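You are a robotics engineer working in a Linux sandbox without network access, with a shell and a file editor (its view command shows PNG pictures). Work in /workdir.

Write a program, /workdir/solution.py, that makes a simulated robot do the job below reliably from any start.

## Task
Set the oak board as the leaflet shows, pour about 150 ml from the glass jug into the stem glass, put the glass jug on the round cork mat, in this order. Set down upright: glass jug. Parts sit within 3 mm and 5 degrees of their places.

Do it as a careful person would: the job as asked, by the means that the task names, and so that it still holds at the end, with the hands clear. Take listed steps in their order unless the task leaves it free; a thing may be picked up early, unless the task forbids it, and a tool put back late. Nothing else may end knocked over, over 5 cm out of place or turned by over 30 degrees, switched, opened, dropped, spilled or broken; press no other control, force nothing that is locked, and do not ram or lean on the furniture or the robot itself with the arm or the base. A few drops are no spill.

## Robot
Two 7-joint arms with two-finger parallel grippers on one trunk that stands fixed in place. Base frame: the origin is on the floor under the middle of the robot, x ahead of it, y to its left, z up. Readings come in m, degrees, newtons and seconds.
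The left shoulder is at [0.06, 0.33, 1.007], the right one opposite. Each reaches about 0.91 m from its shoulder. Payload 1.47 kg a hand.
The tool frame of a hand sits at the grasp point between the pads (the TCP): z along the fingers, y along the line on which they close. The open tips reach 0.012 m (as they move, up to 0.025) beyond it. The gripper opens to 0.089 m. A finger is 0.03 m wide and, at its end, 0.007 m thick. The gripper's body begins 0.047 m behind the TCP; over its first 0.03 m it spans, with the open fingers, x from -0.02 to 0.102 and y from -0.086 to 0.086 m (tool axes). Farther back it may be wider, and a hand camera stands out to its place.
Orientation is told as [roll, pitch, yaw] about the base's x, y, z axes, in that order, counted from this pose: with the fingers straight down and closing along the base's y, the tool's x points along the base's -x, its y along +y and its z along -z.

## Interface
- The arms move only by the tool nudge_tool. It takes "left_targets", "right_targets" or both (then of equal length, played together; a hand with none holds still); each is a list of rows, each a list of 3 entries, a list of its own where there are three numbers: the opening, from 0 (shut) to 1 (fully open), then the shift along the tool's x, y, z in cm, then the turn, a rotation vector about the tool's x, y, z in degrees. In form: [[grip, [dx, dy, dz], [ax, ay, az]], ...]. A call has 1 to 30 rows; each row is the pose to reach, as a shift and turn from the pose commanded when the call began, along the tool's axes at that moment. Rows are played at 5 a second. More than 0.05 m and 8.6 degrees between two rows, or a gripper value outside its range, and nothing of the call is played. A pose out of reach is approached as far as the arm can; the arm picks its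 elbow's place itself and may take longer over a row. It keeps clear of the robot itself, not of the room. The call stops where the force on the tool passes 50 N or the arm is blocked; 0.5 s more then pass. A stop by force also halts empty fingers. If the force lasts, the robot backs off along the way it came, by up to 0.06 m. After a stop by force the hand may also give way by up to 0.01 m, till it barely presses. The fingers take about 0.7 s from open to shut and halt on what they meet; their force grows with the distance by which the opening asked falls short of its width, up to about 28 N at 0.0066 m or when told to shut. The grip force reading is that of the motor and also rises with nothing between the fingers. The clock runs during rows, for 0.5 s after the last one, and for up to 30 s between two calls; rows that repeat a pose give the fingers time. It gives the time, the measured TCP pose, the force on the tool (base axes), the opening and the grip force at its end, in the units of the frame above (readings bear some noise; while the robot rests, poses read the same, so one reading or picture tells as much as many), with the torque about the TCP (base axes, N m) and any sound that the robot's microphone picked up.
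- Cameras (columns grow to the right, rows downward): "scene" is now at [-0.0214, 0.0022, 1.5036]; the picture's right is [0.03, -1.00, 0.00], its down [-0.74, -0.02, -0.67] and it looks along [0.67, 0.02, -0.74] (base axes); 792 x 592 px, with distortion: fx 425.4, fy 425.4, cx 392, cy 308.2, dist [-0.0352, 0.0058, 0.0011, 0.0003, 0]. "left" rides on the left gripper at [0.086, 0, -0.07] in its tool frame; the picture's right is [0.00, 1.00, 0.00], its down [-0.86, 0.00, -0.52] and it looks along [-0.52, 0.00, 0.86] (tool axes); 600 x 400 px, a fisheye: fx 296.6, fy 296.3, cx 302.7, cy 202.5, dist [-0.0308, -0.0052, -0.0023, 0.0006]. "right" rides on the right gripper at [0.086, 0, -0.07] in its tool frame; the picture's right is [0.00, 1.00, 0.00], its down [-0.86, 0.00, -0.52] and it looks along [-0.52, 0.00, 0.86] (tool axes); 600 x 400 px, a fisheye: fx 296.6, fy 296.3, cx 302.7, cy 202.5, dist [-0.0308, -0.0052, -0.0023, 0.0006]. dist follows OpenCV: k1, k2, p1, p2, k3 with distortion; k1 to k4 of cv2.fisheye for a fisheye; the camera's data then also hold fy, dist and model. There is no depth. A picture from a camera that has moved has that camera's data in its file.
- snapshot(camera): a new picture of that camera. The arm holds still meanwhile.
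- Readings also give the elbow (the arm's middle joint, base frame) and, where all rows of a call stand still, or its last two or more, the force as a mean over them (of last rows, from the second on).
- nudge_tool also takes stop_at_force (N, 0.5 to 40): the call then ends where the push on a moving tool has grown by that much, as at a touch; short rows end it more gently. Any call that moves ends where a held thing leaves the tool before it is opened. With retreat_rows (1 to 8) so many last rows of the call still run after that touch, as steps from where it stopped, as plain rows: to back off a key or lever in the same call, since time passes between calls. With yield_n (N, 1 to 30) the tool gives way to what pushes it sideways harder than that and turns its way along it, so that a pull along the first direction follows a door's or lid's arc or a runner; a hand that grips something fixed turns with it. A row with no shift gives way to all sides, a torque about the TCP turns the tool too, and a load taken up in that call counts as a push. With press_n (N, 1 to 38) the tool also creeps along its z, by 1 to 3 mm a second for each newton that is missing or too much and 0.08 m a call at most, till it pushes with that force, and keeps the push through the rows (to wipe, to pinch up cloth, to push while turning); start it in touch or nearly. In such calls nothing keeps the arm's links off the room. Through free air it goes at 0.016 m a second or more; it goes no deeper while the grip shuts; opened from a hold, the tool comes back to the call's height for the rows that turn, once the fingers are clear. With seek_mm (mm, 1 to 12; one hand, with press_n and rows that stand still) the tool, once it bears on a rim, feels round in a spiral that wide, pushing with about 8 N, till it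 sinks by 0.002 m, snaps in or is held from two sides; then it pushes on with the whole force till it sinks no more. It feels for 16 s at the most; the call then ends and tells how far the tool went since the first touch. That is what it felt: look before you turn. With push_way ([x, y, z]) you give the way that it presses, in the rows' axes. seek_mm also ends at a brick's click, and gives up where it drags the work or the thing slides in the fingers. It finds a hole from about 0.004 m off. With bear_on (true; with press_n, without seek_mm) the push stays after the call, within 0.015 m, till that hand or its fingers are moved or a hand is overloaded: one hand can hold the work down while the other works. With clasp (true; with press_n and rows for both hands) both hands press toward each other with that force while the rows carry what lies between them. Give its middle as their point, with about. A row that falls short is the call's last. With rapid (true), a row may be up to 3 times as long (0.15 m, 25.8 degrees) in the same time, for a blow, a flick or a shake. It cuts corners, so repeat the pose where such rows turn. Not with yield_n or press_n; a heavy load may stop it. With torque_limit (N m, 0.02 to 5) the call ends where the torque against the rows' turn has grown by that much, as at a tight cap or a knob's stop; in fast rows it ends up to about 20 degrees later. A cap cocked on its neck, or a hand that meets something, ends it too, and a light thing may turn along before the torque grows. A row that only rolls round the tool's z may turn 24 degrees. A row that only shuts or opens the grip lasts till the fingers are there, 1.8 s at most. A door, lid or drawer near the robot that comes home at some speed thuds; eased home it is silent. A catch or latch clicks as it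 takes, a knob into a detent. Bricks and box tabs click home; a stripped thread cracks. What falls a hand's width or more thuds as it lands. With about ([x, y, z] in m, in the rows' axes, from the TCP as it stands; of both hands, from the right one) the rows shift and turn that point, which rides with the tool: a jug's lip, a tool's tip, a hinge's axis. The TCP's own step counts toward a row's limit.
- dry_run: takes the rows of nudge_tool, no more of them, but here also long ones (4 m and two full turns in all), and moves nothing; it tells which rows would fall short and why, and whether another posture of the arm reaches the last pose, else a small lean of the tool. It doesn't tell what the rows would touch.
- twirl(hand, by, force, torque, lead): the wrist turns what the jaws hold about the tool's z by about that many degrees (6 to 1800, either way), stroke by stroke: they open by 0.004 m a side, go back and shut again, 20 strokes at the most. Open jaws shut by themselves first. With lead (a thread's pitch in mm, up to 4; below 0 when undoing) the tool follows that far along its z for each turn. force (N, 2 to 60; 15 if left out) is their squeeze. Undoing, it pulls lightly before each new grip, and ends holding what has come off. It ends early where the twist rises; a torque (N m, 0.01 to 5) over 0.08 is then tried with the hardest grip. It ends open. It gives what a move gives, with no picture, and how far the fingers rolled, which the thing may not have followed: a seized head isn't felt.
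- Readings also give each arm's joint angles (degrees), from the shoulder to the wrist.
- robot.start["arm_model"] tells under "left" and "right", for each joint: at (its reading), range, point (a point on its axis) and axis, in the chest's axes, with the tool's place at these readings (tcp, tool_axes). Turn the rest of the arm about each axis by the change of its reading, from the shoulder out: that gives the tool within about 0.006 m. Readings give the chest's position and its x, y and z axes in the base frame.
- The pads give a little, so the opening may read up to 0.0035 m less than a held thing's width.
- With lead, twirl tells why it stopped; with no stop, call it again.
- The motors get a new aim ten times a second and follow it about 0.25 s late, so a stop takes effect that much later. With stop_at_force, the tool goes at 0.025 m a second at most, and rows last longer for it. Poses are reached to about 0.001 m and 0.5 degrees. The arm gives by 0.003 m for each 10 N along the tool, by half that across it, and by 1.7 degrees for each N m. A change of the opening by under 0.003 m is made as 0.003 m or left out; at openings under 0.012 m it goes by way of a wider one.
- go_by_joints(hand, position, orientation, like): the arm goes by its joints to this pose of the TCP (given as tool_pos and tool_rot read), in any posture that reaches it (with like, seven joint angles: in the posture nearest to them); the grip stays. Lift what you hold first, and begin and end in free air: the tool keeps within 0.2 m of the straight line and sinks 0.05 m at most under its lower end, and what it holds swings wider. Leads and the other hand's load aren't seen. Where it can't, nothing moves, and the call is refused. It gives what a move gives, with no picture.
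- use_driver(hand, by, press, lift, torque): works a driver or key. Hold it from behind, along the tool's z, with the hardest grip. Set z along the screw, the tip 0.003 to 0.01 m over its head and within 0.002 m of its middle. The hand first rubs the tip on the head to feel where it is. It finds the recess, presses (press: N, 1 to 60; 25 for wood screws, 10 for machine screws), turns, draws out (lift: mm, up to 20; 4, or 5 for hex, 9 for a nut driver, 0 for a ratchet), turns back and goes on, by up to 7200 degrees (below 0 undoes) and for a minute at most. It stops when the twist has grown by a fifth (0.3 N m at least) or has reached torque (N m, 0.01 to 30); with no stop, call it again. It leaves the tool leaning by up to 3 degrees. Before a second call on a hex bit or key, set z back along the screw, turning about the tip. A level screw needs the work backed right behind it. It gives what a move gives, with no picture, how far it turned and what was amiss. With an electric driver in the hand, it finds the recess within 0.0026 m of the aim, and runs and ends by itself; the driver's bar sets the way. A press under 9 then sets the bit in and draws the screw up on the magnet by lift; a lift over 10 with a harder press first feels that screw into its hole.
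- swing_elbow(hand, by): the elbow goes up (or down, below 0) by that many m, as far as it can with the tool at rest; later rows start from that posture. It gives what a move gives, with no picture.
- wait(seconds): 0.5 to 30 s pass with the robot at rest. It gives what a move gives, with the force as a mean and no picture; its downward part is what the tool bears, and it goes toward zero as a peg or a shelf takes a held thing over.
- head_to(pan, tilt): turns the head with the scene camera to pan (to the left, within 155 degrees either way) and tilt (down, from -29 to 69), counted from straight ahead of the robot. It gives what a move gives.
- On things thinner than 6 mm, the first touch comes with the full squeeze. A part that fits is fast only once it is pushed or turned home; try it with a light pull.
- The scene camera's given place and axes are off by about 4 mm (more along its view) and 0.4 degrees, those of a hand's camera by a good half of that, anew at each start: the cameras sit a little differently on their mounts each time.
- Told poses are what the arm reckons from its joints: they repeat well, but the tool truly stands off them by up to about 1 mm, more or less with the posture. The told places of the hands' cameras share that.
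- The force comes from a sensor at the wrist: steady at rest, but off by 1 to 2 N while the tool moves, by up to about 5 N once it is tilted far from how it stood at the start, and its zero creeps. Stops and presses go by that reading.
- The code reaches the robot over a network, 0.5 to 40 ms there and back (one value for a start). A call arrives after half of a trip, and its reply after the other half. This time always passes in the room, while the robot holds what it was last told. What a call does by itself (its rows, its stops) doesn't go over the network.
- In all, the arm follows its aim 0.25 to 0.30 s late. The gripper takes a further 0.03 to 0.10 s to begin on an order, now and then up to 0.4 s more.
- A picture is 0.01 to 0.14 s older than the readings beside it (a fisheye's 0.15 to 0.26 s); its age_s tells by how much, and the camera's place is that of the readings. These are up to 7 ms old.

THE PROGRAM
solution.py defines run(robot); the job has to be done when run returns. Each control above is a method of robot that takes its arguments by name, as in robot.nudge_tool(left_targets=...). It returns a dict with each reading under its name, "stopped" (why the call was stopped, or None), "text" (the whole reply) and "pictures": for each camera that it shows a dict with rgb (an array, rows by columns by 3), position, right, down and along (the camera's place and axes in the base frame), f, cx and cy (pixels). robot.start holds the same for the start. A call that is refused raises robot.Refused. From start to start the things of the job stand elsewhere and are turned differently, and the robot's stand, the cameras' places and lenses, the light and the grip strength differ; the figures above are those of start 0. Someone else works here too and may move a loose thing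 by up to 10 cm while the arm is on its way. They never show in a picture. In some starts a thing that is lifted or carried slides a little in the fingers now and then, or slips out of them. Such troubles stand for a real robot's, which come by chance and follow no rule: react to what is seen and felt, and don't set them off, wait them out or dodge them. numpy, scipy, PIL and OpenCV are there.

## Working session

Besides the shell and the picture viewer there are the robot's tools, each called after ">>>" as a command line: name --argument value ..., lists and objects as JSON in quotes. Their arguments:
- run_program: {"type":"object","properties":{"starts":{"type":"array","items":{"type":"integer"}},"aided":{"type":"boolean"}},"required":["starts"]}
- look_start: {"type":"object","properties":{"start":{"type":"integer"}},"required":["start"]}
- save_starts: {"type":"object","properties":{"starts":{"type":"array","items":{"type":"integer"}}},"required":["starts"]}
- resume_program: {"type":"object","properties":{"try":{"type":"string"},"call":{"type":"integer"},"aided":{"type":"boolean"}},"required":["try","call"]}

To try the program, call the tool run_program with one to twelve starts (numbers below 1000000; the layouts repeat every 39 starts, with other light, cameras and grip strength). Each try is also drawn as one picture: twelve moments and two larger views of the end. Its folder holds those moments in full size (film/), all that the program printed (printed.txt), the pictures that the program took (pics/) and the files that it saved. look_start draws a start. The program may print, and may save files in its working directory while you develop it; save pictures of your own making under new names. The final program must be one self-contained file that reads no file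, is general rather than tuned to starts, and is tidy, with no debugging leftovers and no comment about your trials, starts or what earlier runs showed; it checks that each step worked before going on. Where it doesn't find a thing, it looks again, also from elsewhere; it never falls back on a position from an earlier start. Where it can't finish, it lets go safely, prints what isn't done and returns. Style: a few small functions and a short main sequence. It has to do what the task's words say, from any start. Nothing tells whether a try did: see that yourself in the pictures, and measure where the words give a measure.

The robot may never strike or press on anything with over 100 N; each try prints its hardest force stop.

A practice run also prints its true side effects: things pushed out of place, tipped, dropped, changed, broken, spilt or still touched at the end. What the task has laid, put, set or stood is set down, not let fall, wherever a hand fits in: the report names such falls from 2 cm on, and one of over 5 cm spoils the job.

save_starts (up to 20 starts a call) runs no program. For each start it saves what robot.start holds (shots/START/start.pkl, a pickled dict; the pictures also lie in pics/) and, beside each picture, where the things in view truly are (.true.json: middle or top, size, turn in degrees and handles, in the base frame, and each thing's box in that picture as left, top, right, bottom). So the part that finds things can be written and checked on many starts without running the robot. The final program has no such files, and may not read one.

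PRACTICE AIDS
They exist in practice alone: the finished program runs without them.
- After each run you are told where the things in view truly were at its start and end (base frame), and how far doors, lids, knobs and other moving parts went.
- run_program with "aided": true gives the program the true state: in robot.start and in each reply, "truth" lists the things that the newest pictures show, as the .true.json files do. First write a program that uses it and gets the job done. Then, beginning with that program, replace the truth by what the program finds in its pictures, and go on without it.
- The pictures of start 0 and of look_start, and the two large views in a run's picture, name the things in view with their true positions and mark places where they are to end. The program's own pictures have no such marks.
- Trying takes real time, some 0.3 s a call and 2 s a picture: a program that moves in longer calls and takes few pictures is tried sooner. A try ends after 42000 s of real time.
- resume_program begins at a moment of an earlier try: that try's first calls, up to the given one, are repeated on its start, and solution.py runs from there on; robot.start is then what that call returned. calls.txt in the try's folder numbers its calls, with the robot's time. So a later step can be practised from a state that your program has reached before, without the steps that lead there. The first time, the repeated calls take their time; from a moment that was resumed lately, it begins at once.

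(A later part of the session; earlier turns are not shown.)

```bash
cd /workdir && cat src/10_geometry.py src/20_vision.py src/22_shapes.py
```

```text
"""Set the smoothie board as its leaflet shows, pour 150 ml, put the jug on the cork mat.

Lengths are in metres. A pose is a 4 x 4 matrix in the base frame; most helpers take stacks of them.
"""
from collections import namedtuple

import cv2
import numpy as np
from numpy.linalg import inv, norm
from scipy.optimize import least_squares
from scipy.spatial import cKDTree
from scipy.spatial.transform import Rotation


class Trouble(Exception):
    """A step did not work; the message tells what was seen or felt."""


# ---------------------------------------------------------------- geometry

def pose(rotvec=(0, 0, 0), place=(0, 0, 0)):
    rotvec, place = np.broadcast_arrays(np.asarray(rotvec, float), np.asarray(place, float))
    out = np.zeros(place.shape[:-1] + (4, 4))
    out[..., :3, :3] = Rotation.from_rotvec(rotvec.reshape(-1, 3).copy()).as_matrix().reshape(place.shape + (3,))
    out[..., :3, 3], out[..., 3, 3] = place, 1
    return out


def shift(x=0.0, y=0.0, z=0.0):
    return pose(place=np.stack(np.broadcast_arrays(x, y, z), -1))


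def turn(axis, degrees):
    return pose(np.radians(degrees)[..., None] * np.eye(3)["xyz".index(axis)])


def rotvec_of(poses):
    return Rotation.from_matrix(poses[..., :3, :3].reshape(-1, 3, 3)).as_rotvec().reshape(poses.shape[:-2] + (3,))


def carry(poses, points):
    """Points given in the frames of poses, told in the outer frame."""
    return points @ np.swapaxes(poses[..., :3, :3], -1, -2) + poses[..., None, :3, 3]


def unit(v):
    return v / (norm(v, axis=-1, keepdims=True) + 1e-12)


def grid(*ranges):
    return [g.ravel() for g in np.meshgrid(*ranges, indexing="ij")]


def apart(a, b):
    """Distance and angle (degrees) between poses."""
    return norm(a[..., :3, 3] - b[..., :3, 3], axis=-1), np.degrees(norm(rotvec_of(inv(a) @ b), axis=-1))


def steps(corners, length=0.02, angle=6.0):
    """Poses along straight legs through the corners, without the first corner."""
    out = []
    for a, b in zip(corners, corners[1:]):
        far, wide = apart(a, b)
        count = int(max(np.max(far) / length, np.max(wide) / angle)) + 1
        twist, way = rotvec_of(inv(a) @ b), b[..., :3, 3] - a[..., :3, 3]
        out += [pose(place=way * t) @ a @ pose(twist * t) for t in np.arange(1, count + 1) / count]
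    return np.array(out)


def hand_turn(heading, pitch, flip=0):
    """Fingers toward the heading and pitched down; the camera is on top, or below with flip 180."""
    return turn("z", heading) @ turn("y", np.add(pitch, 90)) @ turn("z", np.add(flip, 180))


Solid = namedtuple("Solid", "pose half")


def distance(solid, points):
    """Signed distance to a box (three half sizes), a cylinder (radius, half height) or a ball (radius)."""
    local = (points - solid.pose[:3, 3]) @ solid.pose[:3, :3]
    folded = 4 - len(solid.half)
    local = np.concatenate([norm(local[..., :folded], axis=-1, keepdims=True), local[..., folded:]], -1)
    out = np.abs(local) - solid.half
    return norm(np.maximum(out, 0), axis=-1) + np.minimum(out.max(-1), 0)


def clearance(solids, balls, enough=0.05):
    """Least gap between the solids and each set of balls (x, y, z, radius), counted up to enough."""
    flat = balls.reshape(-1, 4)
    gap = np.full(len(flat), enough)
    for solid in solids:
        offset = flat[:, :3] - solid.pose[:3, 3]
        near = np.einsum("ij,ij->i", offset, offset) < (norm(solid.half) + flat[:, 3] + enough) ** 2
        gap[near] = np.minimum(gap[near], distance(solid, flat[near, :3]) - flat[near, 3])
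    return gap.reshape(balls.shape[:-1]).min(-1)


def carry_balls(poses, balls):
    centres = carry(poses, balls[:, :3])
    return np.concatenate([centres, np.broadcast_to(balls[:, 3:], centres.shape[:-1] + (1,))], -1)


# ---------------------------------------------------------------- seeing

NARROW, WIDE = (5, 3, 2, 1.2, 1.2), (10, 7, 5, 3, 2, 1.2, 1.2)  # pixels searched round an outline, round by round


class View:
    """A picture with its camera, and a mask of where it is free of the robot's own parts."""

    def __init__(self, picture):
        axes = np.column_stack([picture["right"], picture["down"], picture["along"]])
        self.pose = pose(Rotation.from_matrix(axes).as_rotvec(), picture["position"])
        self.focal, self.centre = np.array([picture["f"], picture["fy"]]), np.array([picture["cx"], picture["cy"]])
        self.bend, self.fisheye = picture["dist"], picture["model"] == "fisheye"
        self.rgb = cv2.GaussianBlur(picture["rgb"].astype(np.float32), (0, 0), 0.6)
        self.soft = np.log(cv2.GaussianBlur(self.rgb, (0, 0), 1.2) + 20)
        self.free = cv2.erode(np.float32(cv2.blur(self.rgb, (5, 5)).max(-1) > 6), np.ones((9, 9)))
        self.free[-32:] = 0

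    def pixels(self, local):
        """Pixels of points given in the camera's frame."""
        x, y, z = np.moveaxis(local, -1, 0)
        k = self.bend
        if self.fisheye:
            radius = np.hypot(x, y) + 1e-12
            angle = np.minimum(np.arctan2(radius, z), 1.5)
            scale = angle * np.polyval([k[3], k[2], k[1], k[0], 1], angle ** 2) / radius
            return np.stack([x * scale, y * scale], -1) * self.focal + self.centre
        x, y = x / np.maximum(z, 0.02), y / np.maximum(z, 0.02)
        square = x * x + y * y
        scale = np.polyval([k[4], k[1], k[0], 1], square) + 2 * k[2] * y + 2 * k[3] * x
        return np.stack([x * scale + k[3] * square, y * scale + k[2] * square], -1) * self.focal + self.centre

    def project(self, points):
        return self.pixels((points - self.pose[:3, 3]) @ self.pose[:3, :3])

    def hide(self, balls):
        """Mask the hull of the balls."""
        around = unit(np.column_stack(grid(*[(-1, 0, 1)] * 3)))
        local = carry(inv(self.pose), (balls[:, None, :3] + (balls[:, None, 3:] + 0.001) * around).reshape(-1, 3))
        if local[:, 2].min() > 0.02 and (self.fisheye or unit(local)[:, 2].min() > 0.4):
            cv2.fillConvexPoly(self.free, cv2.convexHull(np.int32(self.pixels(local))), 0)


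def sample(image, pixels):
    flat = pixels.reshape(-1, 2).astype(np.float32)
    padded = np.resize(flat, (len(flat) // 1024 + 1, 1024, 2))
    values = cv2.remap(image, padded, None, cv2.INTER_LINEAR).reshape((-1,) + image.shape[2:])
    return values[:len(flat)].reshape(pixels.shape[:-1] + image.shape[2:])


def edge_strength(view, pixels, normals, contrasts, offsets):
    """How strong an edge of the expected contrast (zero: any) is at offsets along each normal."""
    along = normals[..., ::-1] * (1, -1)
    spots = pixels[..., None, :] + offsets[:, None] * normals[..., None, :]
    inner, outer = (sum(sample(view.rgb, spots + (side * normals + t * along)[..., None, :]) for t in (-1.2, 0, 1.2))
                    for side in (-0.8, 0.8))
    step = 2 * (inner - outer) / (inner + outer + 120)
    signed = np.maximum(0, np.sum(step * unit(contrasts)[..., None, :], -1))
    sharp = np.where(contrasts.any(-1)[..., None], signed, norm(step, axis=-1))
    return sharp * (inner + outer + 120).mean(-1) / (inner + outer + 120).mean((-1, -2))[..., None]


def trace(view, shape, placed):
    """A shape's outline, placed in the camera's frame: points, pixels, outward normals and contrasts."""
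    points, tangents, contrasts = shape.outline(inv(placed)[:3, 3])
    pixels = view.pixels(carry(placed, points))
    normals = unit(view.pixels(carry(placed, points + 1e-4 * tangents)) - pixels)[:, ::-1] * (-1, 1)
    seen = sample(view.free, pixels) > 0.99
    return points[seen], pixels[seen], normals[seen], contrasts[seen]


def align(sights, place, spread, spans=NARROW):
    """Fit parameters so that shapes lie on the edges in their views.

    sights are pairs of a view and a shape, place(x, view, shape) gives a shape's pose in the camera's
    frame, spread tells how far each parameter may be off. Gives x and the share of outline that was found.
    """
    spread = np.asarray(spread, float)
    x, share = np.zeros(len(spread)), 0.0
    for span in spans:
        offsets = np.arange(-2 * span, 2 * span + 0.01, 0.1 if span < 2 else 0.5)
        rows, misses, weights = [], [], []
        for view, shape in sights:
            points, pixels, normals, contrasts = trace(view, shape, place(x * spread, view, shape))
            strength = edge_strength(view, pixels, normals, contrasts, offsets)
            peak = (strength >= np.roll(strength, 1, 1)) & (strength > np.roll(strength, -1, 1))
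            peak[:, [0, -1]] = False
            worth = peak * strength ** 2 / (strength ** 2 + shape.faint ** 2)
            best = np.argmax(worth * strength ** 0.5 * np.exp(-0.5 * (offsets / span) ** 2), 1)
            moved = np.array([place((x + 0.01 * e) * spread, view, shape) for e in np.eye(len(x))])
            rows.append(100 * np.sum((view.pixels(carry(moved, points)) - pixels) * normals, -1).T)
            misses.append(offsets[best])
            weights.append(worth[np.arange(len(best)), best])
        rows, misses, weights = map(np.concatenate, (rows, misses, weights))
        step = np.zeros(len(x))
        for slack in (span, span / 2, span / 3, span / 3):
            trust = weights / (1 + ((misses - rows @ step) / slack) ** 2) ** 2
            step = np.linalg.solve(rows.T * trust @ rows + np.eye(len(x)), rows.T * trust @ misses - x)
        x = x + step
        share = np.sum(weights * (np.abs(misses - rows @ step) < 0.9)) / (len(weights) + 5)
    return x * spread, share


def nudge_of(x):
    """The small motion with shift x[:3] and turn x[3:] (degrees)."""
    return pose(np.radians(x[..., 3:6]), x[..., :3])


def likeness(shape, views, poses, count=None):
    """For each pose, how well the colours inside the shape stand out from those beside it (at most 1)."""
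    inside, outside, contrasts = (part[:count] for part in shape.probes)
    total, seen = 0.0, 0.5
    for view in views:
        faced = shape.facing(poses, view.pose[:3, 3])
        a, b = (view.project(carry(faced, points)) for points in (inside, outside))
        free = sample(view.free, a) * sample(view.free, b) > 0.99
        step = np.sum((sample(view.soft, a) - sample(view.soft, b)) * contrasts, -1)
        total, seen = total + np.mean(free * np.clip(step, -1, 1), -1), seen + free.mean(-1)
    return total / seen


def sharpness(shape, views, placed):
    """How much edge lies right under the outline of a shape."""
    strength = np.concatenate([edge_strength(view, *trace(view, shape, inv(view.pose) @ placed)[1:], np.zeros(1)) for view in views])
    return np.sum(strength / (strength + shape.faint)) / (len(strength) + 5)


# ---------------------------------------------------------------- shapes
# A contrast weighs the step in log red, green and blue from beside a thing to inside it; a clear step makes 1.

ANY, DARKER, PALER, GREYER = (0, 0, 0), (-0.9, -0.9, -0.9), (0, 0.5, 3), (-3, 0, 2)
REDDER, GREENER, WARMER, GLASSY = np.array([2.2, -2.2, 0]), (-3.5, 3.5, 0), (7, 0, -7), (-10, 0, 14)


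def circle(radius, z=0.0, centre=(0, 0)):
    """Points and tangents of a level circle, counter-clockwise as seen from above."""
    a = np.linspace(0, 2 * np.pi, int(1500 * radius) + 8, endpoint=False)
    return (np.column_stack([centre[0] + radius * np.cos(a), centre[1] + radius * np.sin(a), z + 0 * a]),
            np.column_stack([-np.sin(a), np.cos(a), 0 * a]))


def line(a, b, count=8):
    t = (np.arange(count)[:, None] + 0.5) / count
    return a + t * np.subtract(b, a), np.tile(unit(np.subtract(b, a)), (count, 1))


def oblong(frame, width, depth):
    corners = carry(frame, np.array([(-1, -1, 0), (1, -1, 0), (1, 1, 0), (-1, 1, 0)]) * (width / 2, depth / 2, 0))
    return [np.vstack(part) for part in zip(*(line(corners[i - 1], corners[i], 24) for i in range(4)))]


def mixed(parts, count):
    """So many rows of the parts, in an order that is well spread from the first row on."""
    rows = np.int32((0.3 + 0.618 * np.arange(count)) % 1 * len(parts[0]))
    return [part[rows] for part in parts]


class Drawing:
    """A shape whose outline is the same from everywhere: strokes of (points, tangents, contrast)."""

    def __init__(self, strokes, faint=0.08):
        self.faint = faint
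        self.parts = [np.concatenate([np.broadcast_to(s[i], s[0].shape) for s in strokes]) for i in range(3)]
        points, tangents, contrasts = mixed(self.parts, 80)
        beside = 0.007 * unit(np.cross(tangents, (0, 0, 1)))
        self.probes = points - beside, points + beside, contrasts

    def facing(self, poses, eye):
        return poses

    def outline(self, eye):
        return self.parts


OPEN, LINE, CAP, RIM = range(4)


class Lathe:
    """A shape turned about z, from bands of (profile as (z, radius) in mm, contrast, lower end, upper end).
    An end is OPEN (not seen), a LINE on the near side, a solid CAP, or a glass RIM that is seen all round."""

    def __init__(self, bands, faint=0.08, step=0.002):
        self.faint, sides, rings = faint, [], []
        for profile, contrast, *ends in bands:
            z, radius = np.transpose(profile) / 1000
            for i, way, end in zip((0, -1), (-1, 1), ends):
                points, tangents = circle(radius[i], z[i])
                rings.append(np.column_stack([points, tangents, np.tile([way, end, *contrast], (len(points), 1))]))
            run = np.r_[0, np.cumsum(np.hypot(np.diff(z), np.diff(radius)))]
            at = np.arange(0.001, run[-1], step) + [[0], [-0.001], [0.001]]
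            z, radius = np.interp(at, run, z), np.interp(at, run, radius)
            slope = (radius[2] - radius[1]) / (z[2] - z[1])
            sides.append(np.column_stack([z[0], radius[0], slope, np.tile(contrast, (len(slope), 1))]))
        self.sides, self.rings = np.vstack(sides), np.vstack(rings)
        rows = np.repeat(mixed([self.sides[self.sides[:, 3:].any(1)]], 34)[0], 2, 0)
        z, radius, a = rows[:, 0], rows[:, 1], np.radians(np.resize([70, -70, 25, -25], len(rows)))
        inner, outer = 0.92 * radius - 0.002, np.sign(a) * (radius + 0.007)
        self.probes = np.column_stack([inner * np.cos(a), inner * np.sin(a), z]), np.column_stack([0 * z, outer, z]), rows[:, 3:]

    def facing(self, poses, eye):
        """The poses, spun so that their x points toward the eye."""
        toward = np.einsum("...ij,...i->...j", poses[..., :3, :2], eye - poses[..., :3, 3])
        return poses @ turn("z", np.degrees(np.arctan2(toward[..., 1], toward[..., 0])))

    def outline(self, eye):
        z, radius, slope = self.sides[:, :3].T
        cosine = (radius + slope * (eye[2] - z)) / (np.hypot(*eye[:2]) + 1e-9)
        shown = np.abs(cosine) < 1
        strokes = []
        for side in (1, -1):
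            a = np.arctan2(eye[1], eye[0]) + side * np.arccos(cosine[shown])
            points = np.column_stack([radius[shown] * np.cos(a), radius[shown] * np.sin(a), z[shown]])
            outward = np.column_stack([np.cos(a), np.sin(a), -slope[shown]])
            strokes.append((points, unit(np.cross(eye - points, outward)), self.sides[shown, 3:]))
        points, tangents, (way, end) = self.rings[:, :3], self.rings[:, 3:6], self.rings[:, 6:8].T
        sight = unit(eye - points)
        near, bare = np.sum(sight[:, :2] * unit(points[:, :2]), 1), (end == CAP) & (way * sight[:, 2] > 0)
        contrasts = self.rings[:, 8:] * np.where((end == RIM) | bare & (near > 0), 0, -way * np.sign(near))[:, None]
        shown = (end == RIM) | bare | (end != OPEN) & (near > 0.1)
        strokes.append((points[shown], tangents[shown], contrasts[shown]))
        return [np.concatenate(part) for part in zip(*strokes)]
```

```bash
cd /workdir && cat src/30_arm.py src/35_motion.py
```

```text
# ---------------------------------------------------------------- the arms

FULL_OPENING = 0.089
ROOM = 0.025
LENS = shift(0.086, 0, -0.07) @ turn("y", -31.13) @ turn("z", 90)
EASY_JOINTS = np.radians([[-70, 110], [-60, 95], [-50, 50], [25, 160], [-130, 130], [-80, 165], [0, 0]])
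TRUNK = [Solid(shift(-0.1, 0, 1.1), (0.09, 0.5)), Solid(shift(-0.04, 0, 1.5), (0.1, 0.08)),
         Solid(shift(0.06, 0.33, 0.9), (0.085, 0.18)), Solid(shift(0.06, -0.33, 0.9), (0.085, 0.18))]


def tip_reach(opening):
    """How far the fingertips stand beyond the TCP; they swing on links 55 mm long."""
    return np.sqrt(0.055 ** 2 - (opening / 2 - 0.009) ** 2) - 0.03


def hand_balls(opening):
    """Balls that fill the fingers, their links, the body, the camera and the flange, in the tool frame."""
    y, z = opening / 2, tip_reach(opening)
    half = [(x, y + r, z - back, r) for back, r in ((0.003, 0.0035), (0.014, 0.0055), (0.025, 0.006), (0.036, 0.006))
            for x in (r - 0.016, 0, 0.016 - r)]
    half += [(0, y + 0.016, z - 0.052, 0.017), (0, 0.8 * y + 0.037, z - 0.072, 0.017), (0, y / 2 + 0.045, -0.08, 0.016),
             (0, 0.03, -0.07, 0.023), (0, 0.025, -0.1, 0.032)]
    middle = [(0, 0, -0.07, 0.023), (0.09, 0, -0.086, 0.026), (0.055, 0, -0.105, 0.016), (-0.04, 0, -0.098, 0.028),
              (0, 0, -0.14, 0.05), (0, 0, -0.2, 0.05), (0, 0, -0.25, 0.055)]
    return np.vstack([half, np.multiply(half, (1, -1, 1, 1)), middle])


class Chain:
    """Kinematics of one arm, for stacks of joint angles (radians)."""

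    def __init__(self, start, side):
        model = start["arm_model"][side]
        self.chest = pose(Rotation.from_matrix(np.transpose(start["chest axes"])).as_rotvec(), start["chest position"])
        self.zero, self.limits = np.radians(model["at"]), np.radians(model["range"])
        self.points, self.axes = np.array(model["point"]), unit(np.array(model["axis"]))
        self.tool = pose(Rotation.from_matrix(np.transpose(model["tool_axes"])).as_rotvec(), model["tcp"])
        self.samples = np.random.default_rng(0).uniform(*EASY_JOINTS.T, (40000, 7))
        self.index = cKDTree(self.key(self.forward(self.samples)[0]))

    @staticmethod
    def key(tools):
        return np.concatenate([tools[..., :3, 3] - 0.25 * tools[..., :3, 2], 0.2 * tools[..., :3, 2]], -1)

    def forward(self, q):
        """The tool's pose, and each joint's point and axis."""
        rot, origin = np.broadcast_to(self.chest[:3, :3], q.shape[:-1] + (3, 3)), self.chest[:3, 3]
        points, axes = [], []
        for j, (point, axis) in enumerate(zip(self.points, self.axes)):
            points.append(rot @ point + origin)
            axes.append(rot @ axis)
            angle, cross = (q[..., j] - self.zero[j])[..., None, None], np.cross(np.eye(3), axis)
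            rot = rot @ (np.eye(3) + np.sin(angle) * cross + (1 - np.cos(angle)) * (cross @ cross))
            origin = points[-1] - rot @ point
        frame = pose(place=origin)
        frame[..., :3, :3] = rot
        return frame @ self.tool, np.stack(points, -2), np.stack(axes, -2)

    def solve(self, q, goals, rounds=2):
        """The least change of q that reaches the goals, as the controller picks it, and whether it does."""
        for left in range(rounds, -1, -1):
            tools, points, axes = self.forward(q)
            miss = np.concatenate([goals[..., :3, 3] - tools[..., :3, 3], 0.3 * rotvec_of(goals @ inv(tools))], -1)
            if not left:
                return q, norm(miss, axis=-1) < 0.001
            rows = np.concatenate([np.cross(axes, tools[..., None, :3, 3] - points), 0.3 * axes], -1)
            step = (rows @ np.linalg.solve(np.swapaxes(rows, -1, -2) @ rows + 2e-5 * np.eye(6), miss[..., None]))[..., 0]
            q = q + step / np.maximum(1, np.abs(step).max(-1, keepdims=True) / 0.5)

    def postures(self, goals, count=10):
        """Several postures for each goal, and which of them reach it."""
        q = self.samples[self.index.query(self.key(goals), count)[1]]
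        tools, _, axes = self.forward(q)
        goals = goals[..., None, :, :]
        q[..., 6] = np.sum(rotvec_of(goals @ inv(tools)) * axes[..., 6, :], -1)
        q, reached = self.solve(q, goals, 7)
        return (q + np.pi) % (2 * np.pi) - np.pi, reached

    def follow(self, q, path):
        """The postures along a path of tool poses, and whether all of it is reached without a lurch."""
        trail, good = [q], True
        for goal in path:
            q, reached = self.solve(q, goal)
            good = good & reached & (np.abs(q - trail[-1]).max(-1) < 0.35)
            trail.append(q)
        return np.array(trail), good

    def strain(self, q):
        """How awkward a posture is: near a joint's end, stretched, or with the elbow swung far over."""
        room = np.degrees(np.minimum(q - self.limits[:, 0], self.limits[:, 1] - q).min(-1))
        room = np.minimum(room, np.degrees(q[..., 3]) - 24)
        return np.where(room < 4, np.inf, (np.maximum(0, 25 - room) / 18) ** 2 + 0.2 * q[..., 2] ** 2 + 0.05 * q[..., 4] ** 2)

    def balls(self, q):
        """Balls that fill the upper arm (the first two), the forearm and the wrist."""
        _, points, axes = self.forward(q)
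        shoulder, elbow, wrist = points[..., 1, :], points[..., 3, :], points[..., 5, :]
        bend = wrist + axes[..., 4, :] * 0.7 * np.sum((elbow - wrist) * axes[..., 4, :], -1, keepdims=True)
        centres = [(shoulder + points[..., 2, :]) / 2, elbow, bend, (2 * bend + wrist) / 3, (bend + 2 * wrist) / 3, wrist]
        radii = np.broadcast_to([[0.09], [0.095], [0.07], [0.06], [0.075], [0.075]], q.shape[:-1] + (6, 1))
        return np.concatenate([np.stack(centres, -2), radii], -1)



def finger_outline():
    """Edges of the open fingers that stand against the background in the hand's own picture."""
    edges = np.array([[(15, 50.9, 10.5), (15, 47.4, 10.5)], [(11, 44.4, 10.35), (-11, 44.4, 10.35)],
                      [(-15, 44.75, 8), (-15, 44.75, -22)], [(15, 52.1, 0), (15, 52.1, 10)],
                      [(15, 53.05, -22), (15, 53.05, -7)]])
    return Drawing([(*line(a / 1000, b / 1000, int(norm(b - a))), DARKER)
                    for a, b in [*edges, *edges[:, ::-1] * (1, -1, 1)]], faint=0.2)


class Arm:
    """One arm with its gripper and its camera."""

    def __init__(self, robot, side):
        self.robot, self.side, self.chain = robot, side, Chain(robot.start, side)
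        self.outward = 1 if side == "left" else -1
        self.opening, self.held, self.hold = FULL_OPENING, None, None
        self.read(robot.start)
        sight = View(robot.start["pictures"][side]), finger_outline()
        error, _ = align([sight], lambda x, *_: inv(LENS @ nudge_of(x)), [0.002] * 3 + [0.2] * 3, WIDE)
        self.lens = LENS @ nudge_of(error)

    def read(self, reply):
        turned = Rotation.from_euler("xyz", reply[f"{self.side}_tool_rot"], degrees=True)
        self.tool = pose(turned.as_rotvec(), reply[f"{self.side}_tool_pos"]) @ turn("y", 180)
        self.q, self.width = np.radians(reply[f"{self.side}_joint angles"]), reply[f"{self.side}_width"]
        self.force = np.array(reply.get(f"{self.side}_mean force", reply[f"{self.side}_force"]))
        return reply.get("stopped")

    def wait(self, seconds=0.5):
        self.read(self.robot.wait(seconds=seconds))

    def play(self, path, **options):
        """Run through the poses, five a second. Tells why it stopped, if it did."""
        for first in range(0, len(path), 30):
            rows = [[min(self.opening / FULL_OPENING, 1), list(100 * step[:3, 3]), list(np.degrees(rotvec_of(step)))]
                    for step in inv(self.tool) @ path[first:first + 30]]
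            stopped = self.read(self.robot.nudge_tool(**{f"{self.side}_targets": rows}, **options))
            if stopped:
                return stopped

    def move(self, *corners, length=0.02, angle=6.0, **options):
        """Go in straight legs through free air and come to rest."""
        stopped = self.play([*steps([self.tool, *corners], length, angle), corners[-1], corners[-1]], **options)
        far, wide = apart(self.tool, corners[-1])
        if stopped or far > 0.005 or wide > 3:
            raise Trouble(f"the {self.side} hand fell {1000 * far:.0f} mm and {wide:.0f} degrees short ({stopped})")

    def grip(self, opening):
        self.opening = opening
        self.play([self.tool] * 3)

    def load(self):
        return carry_balls(self.hold, self.held.balls()) if self.held else np.zeros((0, 4))

    def balls(self, q, hand=None):
        hand = np.vstack([hand_balls(self.width), self.load()]) if hand is None else hand
        return np.concatenate([self.chain.balls(q), carry_balls(self.chain.forward(q)[0], hand)], -2)

    def solids(self):
        rough = np.vstack([(0, 0, -0.04, 0.09), (0.07, 0, -0.09, 0.05), hand_balls(0)[-3:], self.load()])
        return [Solid(pose(place=ball[:3]), ball[3:]) for ball in self.balls(self.q, rough)]

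    def gap(self, q, solids, hand=None):
        balls = self.balls(q, hand)
        return np.minimum(clearance(solids, balls), clearance(TRUNK, balls[..., 2:, :]))

    def leg_gap(self, a, b, solids):
        """The least gap on joint moves from a to b; negative where the tool strays further than the robot lets it."""
        share = np.linspace(0, 1, 28)[:, None, None]
        trail = a + (b - a) * share
        places = self.chain.forward(trail)[0][..., :3, 3]
        stray = norm(places - places[0] - (places[-1] - places[0]) * share, axis=-1).max(0)
        sink = places[[0, -1], :, 2].min(0) - places[..., 2].min(0)
        return np.where((stray < 0.18) & (sink < 0.04), self.gap(trail, solids).min(0), -1)

    def route(self, q, solids):
        """Postures that lead to q by joint moves well clear of the solids, or None."""
        margin = min(ROOM, *self.gap(np.array([self.q, q]), solids) - 0.003)
        if self.leg_gap(self.q, q[None], solids)[0] > margin:
            return [q]
        dice = np.random.default_rng(0)
        for spread in (0.15, 0.25, 0.35, 0.5, 0.7, 0.7):
            vias = (self.q + q) / 2 + dice.normal(0, spread, (100, 7))
            vias = vias[np.isfinite(self.chain.strain(vias))]
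            gaps = np.minimum(self.leg_gap(self.q, vias, solids), self.leg_gap(vias, q, solids))
            if np.any(gaps > margin):
                return [vias[np.argmin(np.where(gaps > margin, norm(vias - self.q, axis=1) + norm(vias - q, axis=1), np.inf))], q]

    def swing(self, q, splits=3):
        """One joint move; what the robot refuses as a whole is asked for in halves."""
        goal = self.chain.forward(q)[0]
        angles = Rotation.from_rotvec(rotvec_of(goal @ turn("y", 180))).as_euler("xyz", degrees=True)
        try:
            stopped = self.read(self.robot.go_by_joints(hand=self.side, position=list(goal[:3, 3]),
                                                        orientation=list(angles), like=list(np.degrees(q))))
        except self.robot.Refused as refusal:
            stopped = self.swing((self.q + q) / 2, splits - 1) or self.swing(q, splits - 1) if splits else refusal
        if stopped:
            raise Trouble(f"the {self.side} arm did not get there ({stopped})")

    def jump(self, q, solids):
        route = self.route(q, solids)
        if route is None:
            raise Trouble(f"no free way for the {self.side} arm")
        for posture in route:
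            self.swing(posture)
        self.wait()

    def reach(self, goals, solids, cost=0.0):
        """Go to whichever of the goals comes easiest."""
        q, reached = self.chain.postures(goals, 4)
        cost = np.reshape(cost, (-1, 1)) + self.chain.strain(q) + 0.4 * np.abs(q - self.q).max(-1)
        cost[~reached | (self.gap(q, solids) < ROOM + 0.005)] = np.inf
        for i in np.argsort(cost, None)[:12:3]:
            if np.isfinite(cost.flat[i]) and self.route(q.reshape(-1, 7)[i], solids):
                return self.jump(q.reshape(-1, 7)[i], solids)
        raise Trouble(f"no free posture for the {self.side} arm")

    def rest(self, solids):
        goals = shift(0.45, 0.5 * self.outward, 1.1) @ hand_turn(np.arange(0, 360, 45), 90)
        if apart(self.tool, goals[0])[0] > 0.02:
            self.reach(goals, solids)

    def mask(self, view):
        balls = np.vstack([carry_balls(self.tool, hand_balls(self.width)), self.chain.balls(self.q)])
        for part in np.split(balls, [12, 14, 17, 29, 31, *range(34, len(balls))]):
            view.hide(part)

    def look(self):
        view = View(self.robot.snapshot(camera=self.side)["pictures"][self.side])
        view.pose = self.tool @ self.lens
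        self.mask(view)
        return view

    def peek(self, spot, reach, elevation, solids, earlier=()):
        """A picture of the spot from about that distance and elevation, with little in the way,
        and across the lines of the earlier views."""
        heading, higher, further, roll = grid(np.arange(-120, 121, 15), (0, 12, 24), (1, 1.35), (0, 90, 180, 270))
        cameras = pose(place=spot) @ hand_turn(heading, elevation + higher, roll) @ shift(z=-reach * further)
        sights = cameras[:, :3, 2]
        lines = np.insert(spot - sights[:, None] * np.arange(0.02, 0.2, 0.015)[:, None], 3, 0.02, 2)
        hidden = clearance([solid for solid in solids if distance(solid, spot) > 0 and solid.pose[2, 3] > TABLE + 0.015], lines) < 0
        alike = sum(np.abs(sights @ unit(spot - view.pose[:3, 3])) ** 3 for view in earlier)
        self.reach(cameras @ turn("x", -6) @ inv(LENS), solids, higher / 20 + 2 * further + 2 * hidden + 4 * alike)
        return self.look()
```

```bash
cd /workdir && cat src/38_things.py
```

```text
# ---------------------------------------------------------------- the things of the job

TABLE, BOARD_TOP, HOLE_DEPTH = 0.74, 0.024, 0.014
HOLES = {"sesame jar": (0, 40, 41), "hemp jar": (62, 40, 41), "chia jar": (124, 40, 41), "goji dish": (112, -34, 55),
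         "strawberry": (50, -38, 33.5), "scoop": (-4, -38, 13), "glass": (-100, 0, 69.75),
         "red straw": (-44, 56, 8.9), "green straw": (-44, -56, 8.9)}  # x, y and width in mm, as on the leaflet
LEVEL = np.array([1, 1, 0.02, 0.02, 0.02, 1])  # share of the leeway that a thing has as it slides on the table
Grips = namedtuple("Grips", "width tools")


def grips(width, heights, pitches, inset, aside=0.0):
    """Tool poses in a thing's frame: its axis, at those heights, lies inset behind the fingertips."""
    height, pitch, flip = grid(heights, pitches, (0, 180))
    return Grips(width, shift(z=height) @ hand_turn(0, pitch) @ shift(aside, 0, inset - tip_reach(width)) @ turn("z", flip))


def drum(radius, bottom, top):
    return Solid(shift(z=(bottom + top) / 2), (radius, (top - bottom) / 2))


def slab(width, depth, height):
    return Solid(shift(z=height / 2), (width / 2, depth / 2, height / 2))


class Thing:
    """Something on the table. Its frame is at its foot, with z along its axis.

    rests: the ways it can lie, as (tilt, height of its middle, number of headings to try).
    leeway: how far a guess of its pose may be off (m and degrees). props: where along it small stands hold it up.
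    """
    leeway, props = (0.004, 0.004, 0.004, 6, 6, 6), ()

    def __init__(self, name):
        self.name, self.pose = name, None

    def solids(self):
        return [] if self.pose is None else [Solid(self.pose @ part.pose, part.half) for part in self.body]

    def balls(self):
        radius = max(part.half[0] for part in self.body)
        return np.array([(0, 0, z, 1.1 * radius) for z in np.linspace(0.7 * radius, self.height - 0.7 * radius, 9)])

    def middle(self, poses):
        return (poses @ shift(z=self.height / 2))[..., :3, 3]

    def nudged(self, poses, x):
        middle = self.middle(poses)
        return pose(place=middle) @ nudge_of(x) @ pose(place=-middle) @ poses

    def fit(self, views, guess, spans=NARROW, loose=1.0):
        """The pose near the guess whose outline lies on the edges, and the share of the outline that does."""
        x, share = align([(view, self.shape) for view in views],
                         lambda x, view, _: inv(view.pose) @ self.nudged(guess, x), np.multiply(self.leeway, loose), spans)
        return self.nudged(guess, x), share

    def score(self, views, poses):
        return likeness(self.shape, views, poses)

    def search(self, views, spots):
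        """The best fit among all ways to rest on the spots."""
        ways = np.concatenate([shift(z=middle) @ turn("z", np.arange(count) * 360 / count) @ turn("y", tilt)
                               for tilt, middle, count in self.rests]) @ shift(z=-self.height / 2)
        poses = (pose(place=spots)[:, None] @ ways).reshape(-1, 4, 4)
        for count, keep in ((4, 20000), (12, 3000), (None, 300)):
            poses = poses[np.argsort(-likeness(self.shape, views, poses, count))[:keep]]
        marks = np.hstack([self.middle(poses), 0.02 * poses[:, :3, 2], 0.02 * poses[:, :3, 0]])
        poses = poses[~np.tril(norm(marks - marks[:, None], axis=-1) < 0.025, -1).any(1)][:10]
        dice = np.random.default_rng(0)
        for size in (0.9, 0.7, 0.5, 0.4, 0.3):
            tries = self.nudged(poses, dice.normal(0, self.leeway, (30, 1, 6)) * LEVEL * np.linspace(0, size, 30)[:, None, None])
            poses = tries[likeness(self.shape, views, tries).argmax(0), np.arange(len(poses))]
        fits = [self.fit(views, guess) for guess in poses[np.argsort(-self.score(views, poses))[:4]]]
        return max(fits, key=lambda fit: self.score(views, fit[0]) * fit[1])

    def study(self, views):
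        """Take from close views what the round outline doesn't tell."""


class Flat(Thing):
    leeway = (0.005, 0.005, 0.0005, 0.1, 0.1, 2)


class Board(Flat):
    height, rests, body = BOARD_TOP, [(0, BOARD_TOP / 2, 60)], [slab(0.32, 0.16, BOARD_TOP)]
    rims = [(*circle(width / 2000, BOARD_TOP, (x / 1000, y / 1000)), DARKER) for x, y, width in HOLES.values()]
    shape, holes = Drawing([(*oblong(shift(z=BOARD_TOP), 0.32, 0.16), (3, 0, -6))] * 2 + rims), Drawing(rims)

    def seat(self, part):
        """Where the part ends; its x points to the board's front edge."""
        x, y, _ = np.divide(HOLES[part.name], 1000)
        return self.pose @ shift(x, y, BOARD_TOP - HOLE_DEPTH) @ turn("z", -90)


class GreyMat(Flat):
    height, rests, body = 0.008, [(0, 0.004, 31)], [slab(0.24, 0.26, 0.008)]
    shape = Drawing([(*oblong(shift(z=0.006), 0.24, 0.26), GREYER)])


class CorkMat(Flat):
    height, rests, body = 0.008, [(0, 0.004, 1)], [drum(0.055, 0, 0.008)]
    shape = Drawing([(*circle(0.055, 0.006), WARMER)], faint=0.03)


class Leaflet(Thing):
    leeway, sheet = Flat.leeway, shift(z=0.003) @ turn("x", 60.5) @ shift(y=0.15)
    height, rests, shape = 0, [(0, 0, 60)], Drawing([(*oblong(sheet, 0.42, 0.3), PALER)])
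    body = [Solid(sheet, (0.22, 0.16, 0.01)), Solid(shift(0, 0.12, 0.06), (0.21, 0.06, 0.06))]


class Jar(Thing):
    height, rests, body = 0.0845, [(0, 0.042, 1), (90, 0.02, 18)], [drum(0.02, 0, 0.0845)]
    holds = [grips(0.04, (0.05, 0.062), range(-45, 91, 15), 0.007)]
    labels = {"sesame jar": (PALER, (0.05, 0.2, 0.38)), "hemp jar": (GREENER, (-0.4, -0.03, -0.05)),
              "chia jar": (DARKER, (-0.68, -0.48, -0.16))}  # contrast to the background, log colour over the cork's

    def __init__(self, name):
        super().__init__(name)
        self.shape = Lathe([([(29, 20.2), (57, 20.2)], self.labels[name][0], LINE, LINE),
                            ([(68, 16.6), (84.5, 17.7)], WARMER, LINE, CAP), ([(11, 16.6), (27, 16.6)], ANY, LINE, OPEN)])

    def score(self, views, poses):
        """Nothing counts where the label is more like another jar's."""
        points, tint, seen = self.shape.probes[0], 0.0, 1e-6
        for view in views:
            pixels = view.project(carry(self.shape.facing(poses, view.pose[:3, 3]), points))
            colours, free = sample(view.soft, pixels), sample(view.free, pixels).mean(-1, keepdims=True) > 0.8
            label, cork = (np.median(colours[..., part, :], -2) for part in (points[:, 2] < 0.06, points[:, 2] > 0.06))
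            tint, seen = tint + free * (label - cork), seen + free
        off = (tint / seen)[..., None, :] - [colour for _, colour in self.labels.values()]
        nearest = norm(off - 0.65 * off.mean(-1, keepdims=True), axis=-1).argmin(-1)
        return super().score(views, poses) * (nearest == list(self.labels).index(self.name))


class Dish(Thing):
    height, rests, body = 0.044, [(0, 0.022, 1), (14, 0.023, 6)], [drum(0.027, 0, 0.044)]
    holds = [grips(0.054, (0.031, 0.038), range(45, 91, 15), 0.008)]
    shape = Lathe([([(4, 23.6), (39, 23.6)], 1.5 * REDDER, LINE, OPEN), ([(0, 27), (44, 27)], ANY, CAP, CAP)], 0.05)


class Strawberry(Thing):
    height, rests, body = 0.027, [(0, 0.0135, 1), (35, 0.015, 6), (120, 0.012, 8)], [drum(0.0145, 0, 0.027)]
    leeway = (0.004, 0.004, 0.004, 25, 25, 25)
    holds = [grips(0.029, (0.008, 0.01), range(-45, 91, 15), 0.005, 0.008)]
    shape = Lathe([([(0, 11.5), (2.3, 13.7), (4, 14.3), (7, 14.5), (12, 13.6), (15.5, 12.1), (19, 10), (22, 7.6),
                     (25, 4.9), (27, 0.5)], REDDER / 2.2, CAP, OPEN)], step=0.0003)


class Scoop(Thing):
    """The half-open bowl faces along its x."""
    height, rests, body = 0.092, [(95, 0.013, 30)], [drum(0.006, 0, 0.058), drum(0.01, 0.058, 0.092)]
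    holds, props = [grips(0.012, (0.032, 0.036, 0.04), range(15, 66, 10), 0.006, -0.009)], (0.015, 0.05)
    shape = Lathe([([(0, 6), (57, 6), (64, 10), (92, 10)], (2, 0.5, -1.5), CAP, OPEN)])


class Glass(Thing):
    height, rests = 0.17, [(0, 0.085, 1)]
    body = [drum(0.035, 0, 0.004), drum(0.005, 0, 0.072), drum(0.027, 0.072, 0.085), drum(0.0345, 0.085, 0.17)]
    holds = [grips(0.01, (0.042, 0.05), (15, 25, 35), 0.012), grips(0.069, (0.125,), range(30, 91, 15), 0.01)]
    bowl = np.array([(75.6, 14.6), (79, 21), (88, 28.5), (98, 32.4), (110, 34.3), (122, 34.7), (134, 34.4), (146, 33.4), (170, 31.5)])
    shape = Lathe([(bowl, GLASSY, OPEN, OPEN), ([(12, 4.8), (68, 4.8)], GLASSY, OPEN, OPEN),
                   ([(1.3, 34.4), (2, 34.4)], ANY, RIM, OPEN)], 0.02)


class Straw(Thing):
    height, rests, body = 0.19, [(90, 0.01, 25)], [drum(0.004, 0, 0.19)]
    holds, props = [grips(0.008, (0.07, 0.095, 0.12), range(10, 61, 10), 0.0065, -0.009)], (0.042, 0.148)
    leeway = (0.003, 0.003, 0.004, 2, 2, 2)

    def __init__(self, name, colour):
        super().__init__(name)
        borders = np.r_[0, (11.4 + 15.2 * np.arange(12)[:, None] + (-2.65, 2.65)).ravel(), 190]
        self.shape = Lathe([([(a, 4), (b, 4)], colour, LINE, LINE) for a, b in borders.reshape(-1, 2)])

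    def fit(self, views, guess, spans=NARROW, loose=1.0):
        """The stripes repeat, so a fit is also slid along itself."""
        slid = super().fit(views, guess, spans, loose)[0] @ shift(z=np.arange(-40, 41) / 1000)
        return super().fit(views, slid[np.argmax(self.score(views, slid))], (2, 1.2, 1.2), loose)


class Jug(Thing):
    """The spout points along its x."""
    height, rests = 0.12, [(0, 0.06, 1)]
    body = [drum(0.036, 0, 0.12), Solid(shift(-0.055, 0, 0.062), (0.021, 0.007, 0.044)), Solid(shift(0.038, 0, 0.112), (0.01,))]
    holds = [grips(0.073, (0.085, 0.097), range(30, 91, 15), 0.01)]
    shape = Lathe([([(5, 31), (60, 32.6)], 1.5 * REDDER, LINE, OPEN), ([(85, 36.7), (118, 37.9)], GLASSY, OPEN, OPEN)], 0.03)
    rod = Lathe([([(0, 6), (28, 6)], GLASSY, OPEN, OPEN)], 0.03)
    handle = [shift(-0.069, 0, 0.03), shift(-0.069, 0, 0.065), shift(-0.069, 0, 0.1) @ turn("y", 90),
              shift(-0.069, 0, 0.025) @ turn("y", 90)]

    def study(self, views):
        spun = self.pose @ turn("z", np.arange(0, 360, 2))
        self.pose = spun[np.argmax(sum(likeness(self.rod, views, spun @ part) for part in self.handle))]
```

```bash
cd /workdir && cat src/40_table.py src/50_plan.py devlog.py
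```

```text
# ---------------------------------------------------------------- keeping track of the table

class Table:
    """The robot's picture of what stands where."""

    def __init__(self, robot):
        self.robot, self.arms = robot, [Arm(robot, "left"), Arm(robot, "right")]
        self.board, self.leaflet, self.cork = Board("board"), Leaflet("leaflet"), CorkMat("cork mat")
        self.mats, self.glass, self.jug = [GreyMat("left mat"), GreyMat("right mat")], Glass("glass"), Jug("jug")
        self.parts = [Jar("sesame jar"), Jar("hemp jar"), Jar("chia jar"), Dish("goji dish"), Strawberry("strawberry"),
                      Scoop("scoop"), self.glass, Straw("red straw", REDDER), Straw("green straw", GREENER)]
        self.flats, self.loose = [*self.mats, self.cork, self.board], [self.jug, *self.parts]
        self.props, self.head_error = [], np.eye(4)

    def other(self, arm):
        return self.arms[arm is self.arms[0]]

    def nearest(self, place):
        return self.arms[int(place[1] < 0)]

    def floor(self):
        return [Solid(shift(1.2, 0, TABLE - 0.2), (1, 1, 0.2)), *self.props, *(s for flat in self.flats for s in flat.solids())]

    def uprights(self, *without):
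        without += tuple(arm.held for arm in self.arms)
        return [solid for thing in (self.leaflet, *self.loose) if thing not in without for solid in thing.solids()]

    def solids(self, arm):
        """All that an arm has to keep clear of; as long as the tall things aren't found, all the room they may take."""
        unknown = [solid for thing, solid in ((self.glass, Solid(shift(0.8, 0, TABLE), (0.55, 1, 0.18))),
                                              (self.leaflet, Solid(shift(1, 0, TABLE), (0.38, 0.4, 0.28)))) if thing.pose is None]
        return self.floor() + self.uprights() + self.other(arm).solids() + unknown

    def spots(self, centre, radius, thing, step=0.008):
        """Points on whatever is the ground round the centre, where nothing else stands."""
        across = np.arange(-radius, radius, step)
        spots = np.column_stack(grid(centre[0] + across, centre[1] + across, TABLE))
        spots = spots[(spots[:, 0] > 0.22) & (spots[:, 0] < 1)]
        if thing in self.loose:
            for flat in self.flats:
                spots[clearance(flat.solids(), np.insert(spots, 3, 0.001, 1)[:, None]) < 0, 2] = TABLE + flat.height
            spots = spots[clearance(self.uprights(thing), np.insert(spots + (0, 0, 0.015), 3, 0.004, 1)[:, None]) > 0]
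            spots = spots[distance(Solid(self.leaflet.pose @ shift(y=0.2), (0.21, 0.2, 0.1)), spots) > 0.02]
        return spots

    def find(self, thing, views, centre, radius):
        placed, share = thing.search(views, self.spots(centre, radius, thing, 0.008 if thing in self.loose else 0.012))
        found = share > 0.25 and thing.score(views, placed) > 0.35
        if found:
            thing.pose = placed
        return found

    def rest(self):
        for arm in self.arms:
            arm.rest(self.solids(arm))

    def overview(self):
        self.rest()
        view = View(self.robot.snapshot(camera="scene")["pictures"]["scene"])
        view.pose = view.pose @ self.head_error
        for arm in self.arms:
            arm.mask(view)
        return view

    def look_round(self, spot, reach, elevation, count, arm=None):
        """Pictures of a spot from several sides."""
        arm, views = arm or self.nearest(spot), []
        self.other(arm).rest(self.solids(self.other(arm)))
        for _ in range(count):
            views.append(arm.peek(spot, reach, elevation, self.solids(arm), views))
        return views

    def survey(self):
        """Find everything: the board from the head, then each side of it from the hands."""
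        self.robot.head_to(pan=0, tilt=52)
        above = self.overview()
        if not self.find(self.board, [above], (0.65, 0), 0.3):
            raise Trouble("the board is not in sight")
        centre = self.board.pose[:3, 3]
        sides = [centre + (-0.09, 0.35 * arm.outward, 0.03) for arm in self.arms]
        close = [self.look_round(side, 0.37, 58, 3) for side in sides]
        self.board.pose, _ = self.board.fit(close[0] + close[1], self.board.pose, WIDE)
        error, _ = align([(above, self.board.shape)], lambda x, *_: inv(above.pose @ nudge_of(x)) @ self.board.pose,
                         [0.004] * 3 + [0.4] * 3, WIDE)
        above.pose, self.head_error = above.pose @ nudge_of(error), self.head_error @ nudge_of(error)
        for mat, views, side in zip(self.mats, close, sides):
            self.find(mat, views, side, 0.2)
        self.find(self.leaflet, [above] + close[0] + close[1], centre + (0.15, 0, 0), 0.17)
        self.find(self.cork, [above] + close[0] + close[1], centre - (0.2, 0, 0), 0.25)
        for thing in self.loose:
            side = int(not isinstance(thing, (Jug, Glass, Straw)))
            if self.find(thing, [above] + close[side], sides[side], 0.33):
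                thing.study(close[side])
                heading = np.degrees(np.arctan2(thing.pose[1, 2], thing.pose[0, 2]))
                self.props += [Solid(shift(*(thing.pose @ shift(z=z))[:2, 3], TABLE + 0.01) @ turn("z", heading),
                                     (0.005, 0.011, 0.01)) for z in thing.props]

    def follow(self, thing, views):
        """Correct a thing's pose from new views, also if it has been moved. Tells whether they show it."""
        placed, share = thing.fit(views, thing.pose, WIDE)
        if share > 0.35 and thing.score(views, placed) > 0.3:
            thing.pose = placed
            return True
        return self.find(thing, views, thing.middle(thing.pose), 0.14)

    def inspect(self, thing):
        """Look closely at a thing."""
        views = self.look_round(thing.middle(thing.pose), 0.15 + thing.height / 2, 40, 2)
        if not self.follow(thing, views):
            raise Trouble(f"the {thing.name} is not where it was")
        thing.study(views)


# ---------------------------------------------------------------- choosing grips and ways

SPINS = turn("z", np.arange(0, 360, 15))
SLACK, BACK, RISE, LIFT = 0.012, shift(z=-0.06), shift(z=0.07), shift(z=0.12)
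Plan = namedtuple("Plan", "cost arm width grasp posture")


def way_in(grasps):
    """From above, along the fingers to the grasps, then straight up. Setting down goes the other way."""
    return np.concatenate([[RISE @ grasps @ BACK], steps([RISE @ grasps @ BACK, grasps @ BACK, grasps, LIFT @ grasps], 0.031)])


def appraise(table, arm, thing, width, paths):
    """What each path costs (infinite if the arm can't follow it freely), and the posture to begin it in."""
    floor, uprights = table.floor(), table.uprights(thing)
    hand = np.vstack([hand_balls(width + SLACK), hand_balls(width)[[0, 2, 17, 19]]])
    hand[:, 3] += 0.005 * (hand[:, 3] > 0.02)
    cost, starts, live = np.zeros(paths.shape[1]), np.zeros((paths.shape[1], 7)), np.arange(paths.shape[1])
    for step in np.argsort(paths[:, 0, 2, 3]):
        balls = carry_balls(paths[step, live], hand)
        gap = np.where(clearance(floor, balls, 0.002) > 0.001, clearance(uprights, balls), 0)
        cost[live] = np.maximum(cost[live], (0.03 if step in (0, len(paths) - 1) else 0.012) / np.maximum(gap, 1e-6))
        live = live[gap > 0.003]
    out = np.full(len(cost), np.inf)
    if len(live):
        q, reached = arm.chain.postures(paths[0, live], 3)
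        starts[live] = q[np.arange(len(q)), np.argmin(np.where(reached, arm.chain.strain(q), np.inf), 1)]
        trail, good = arm.chain.follow(starts[live], paths[:, live])
        good &= arm.gap(trail[::2], floor + uprights, hand[-7:-4]).min(0) > 0.02
        out[live] = np.where(good, cost[live] + arm.chain.strain(trail).max(0), np.inf)
    return out, starts


def setting_down(table, arm, thing, width, tools):
    """Cost and first posture for setting the thing down with the tool at each of these poses."""
    flat = tools.reshape(-1, 4, 4)
    _, first, back = np.unique(np.round(flat * 2000).astype(int), axis=0, return_index=True, return_inverse=True)
    cost, starts = appraise(table, arm, thing, width, way_in(flat[first])[::-1])
    return cost[back].reshape(tools.shape[:-2]), starts[back].reshape(tools.shape[:-2] + (7,))


def grasps_of(thing, hold):
    """The grips from all sides, one of them the top side, without those where the hand meets the thing itself."""
    grasps = (turn("z", np.degrees(np.arctan2(*-thing.pose[2, 1::-1]))) @ SPINS[:, None] @ hold.tools).reshape(-1, 4, 4)
    free = clearance(thing.body, carry_balls(grasps, hand_balls(hold.width))) > -0.001
    for back in (0, 0.015, 0.03):
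        free &= clearance(thing.body, carry_balls(grasps @ shift(z=-back), hand_balls(hold.width + SLACK))) > 0.002
    return grasps[free]


def plan_pick(table, thing, afterwards):
    """The best way to take the thing. afterwards(arm, width, grasps) is what it then costs to do the rest."""
    best = Plan(np.inf, *[None] * 4)
    near = table.nearest(thing.pose[:3, 3])
    for arm in (near, table.other(near)):
        for hold in thing.holds:
            if best.cost < 3:
                return best
            grasps = grasps_of(thing, hold)
            cost, starts = appraise(table, arm, thing, hold.width, way_in(thing.pose @ grasps))
            able = np.flatnonzero(np.isfinite(cost))
            if len(able):
                cost[able] += afterwards(arm, hold.width, grasps[able])
                i = np.argmin(cost)
                best = min(best, Plan(cost[i], arm, hold.width, grasps[i], starts[i]), key=lambda plan: plan.cost)
    return best


def plan_move(table, thing, goals, extra=0.0):
    """The best way to take the thing so that it can be set down at one of the goals."""
    return plan_pick(table, thing, lambda arm, width, grasps: np.min(
        setting_down(table, arm, thing, width, goals @ grasps[:, None])[0] + extra, 1))


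# ---- dev logging tail
import pickle as _pk, time as _tm, traceback as _tb
np.set_printoptions(precision=2,suppress=True,linewidth=200)
_LOG=dict(views=[],fits=[]);_ST=dict(n=0,t=0)
def log(*a):
    with open('log.txt','a') as f: print('[%d %.0f]'%(_ST['n'],_ST['t']),*a,file=f)
class _Proxy:
    def __init__(s,r): s._r=r;s.start=r.start;s.Refused=r.Refused
    def __getattr__(s,n):
        f=getattr(s._r,n)
        def g(**k):
            _ST['n']+=1
            try: r=f(**k)
            except s.Refused as e: log('REFUSED',n,e);raise
            _ST['t']=r.get('time',_ST['t']);_ST['last']=r
            if 'truth' in r and n=='snapshot': _ST['truth']=r['truth']
            if n!='snapshot':
                rest=[l for l in r['text'].split('\n') if l.split(':')[0] not in r]
                if r.get('stopped') or len(k)>1 and n=='nudge_tool' or 'sound' in r['text'] or 'reach' in r['text']: log(' ',n,{a:b for a,b in k.items() if 'targets' not in a and n=='nudge_tool'},r.get('stopped'),'|',' '.join(rest)[:400],r.get('sound',''))
            return r
        return g
_vi=View.__init__
def _vinit(s,p): _vi(s,p);s.n=_ST['n']
View.__init__=_vinit
_al=align
def align(sights,place,spread,spans=NARROW):
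    x,share=_al(sights,place,spread,spans)
    _ST['fit']=[(v.n,v.pose,trace(v,s,place(x,v,s))[1:3]) for v,s in sights],share
    return x,share
def keep(name,views,shape,P):
    _LOG['fits'].append((_ST['n'],name,P,[(v.n,v.pose,np.float32(trace(v,shape,inv(v.pose)@P)[1:3])) for v in views]))
def tilt(P): return np.degrees(np.arccos(np.clip(P[2,2],-1,1)))
_KEY={'glass':'stem glass','goji dish':'goji','board':'oak','left mat':'grey','right mat':'grey','red straw':'red paper','green straw':'green paper'}
def terr(t,P):
    x=[x for x in _ST.get('truth',[]) if _KEY.get(t.name,t.name.split()[0]) in x['name']];m=t.middle(P)
    if not x: return 'at %s tilt %.1f'%(np.round(m*1000,1),tilt(P))
    x=min(x,key=lambda x:norm(m-x.get('centre',x.get('top'))))
    return 'err %s tilt %.1f/%.0f'%(np.round(1000*(m-x.get('centre',x.get('top'))),1),tilt(P),x.get('tilt',0))
def _wrap(name):
    f=getattr(Table,name)
    def g(s,thing,views,*a):
        t0=_tm.process_time();ok=f(s,thing,views,*a)
        if thing.pose is None: log(name,thing.name,'NOT FOUND');return ok
        keep(thing.name,views,thing.shape,thing.pose)
        log(name,thing.name,bool(ok),'score %.2f share %.2f'%(thing.score(views,thing.pose),Thing.fit(thing,views,thing.pose,(1.2,))[1]),terr(thing,thing.pose),'%.1fs'%(_tm.process_time()-t0));return ok
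    setattr(Table,name,g)
_wrap('find');_wrap('follow')
_pp=plan_pick
def plan_pick(table,thing,afterwards):
    t0=_tm.process_time();p=_pp(table,thing,afterwards)
    log('plan',thing.name,'cost %.2f'%p.cost,*([p.arm.side,p.width,'pitch %.0f'%np.degrees(np.arcsin(np.clip(-p.grasp[2,2],-1,1))),'camup %.1f'%p.grasp[2,0],'z %.3f'%p.grasp[2,3],np.round(np.degrees(p.posture))] if p.arm else []),'%.1fs'%(_tm.process_time()-t0));return p
_run=run
def run(robot):
    try: _run(_Proxy(robot))
    except Exception: log(_tb.format_exc());raise
    finally: _pk.dump(_LOG,open('log.pkl','wb'))
```

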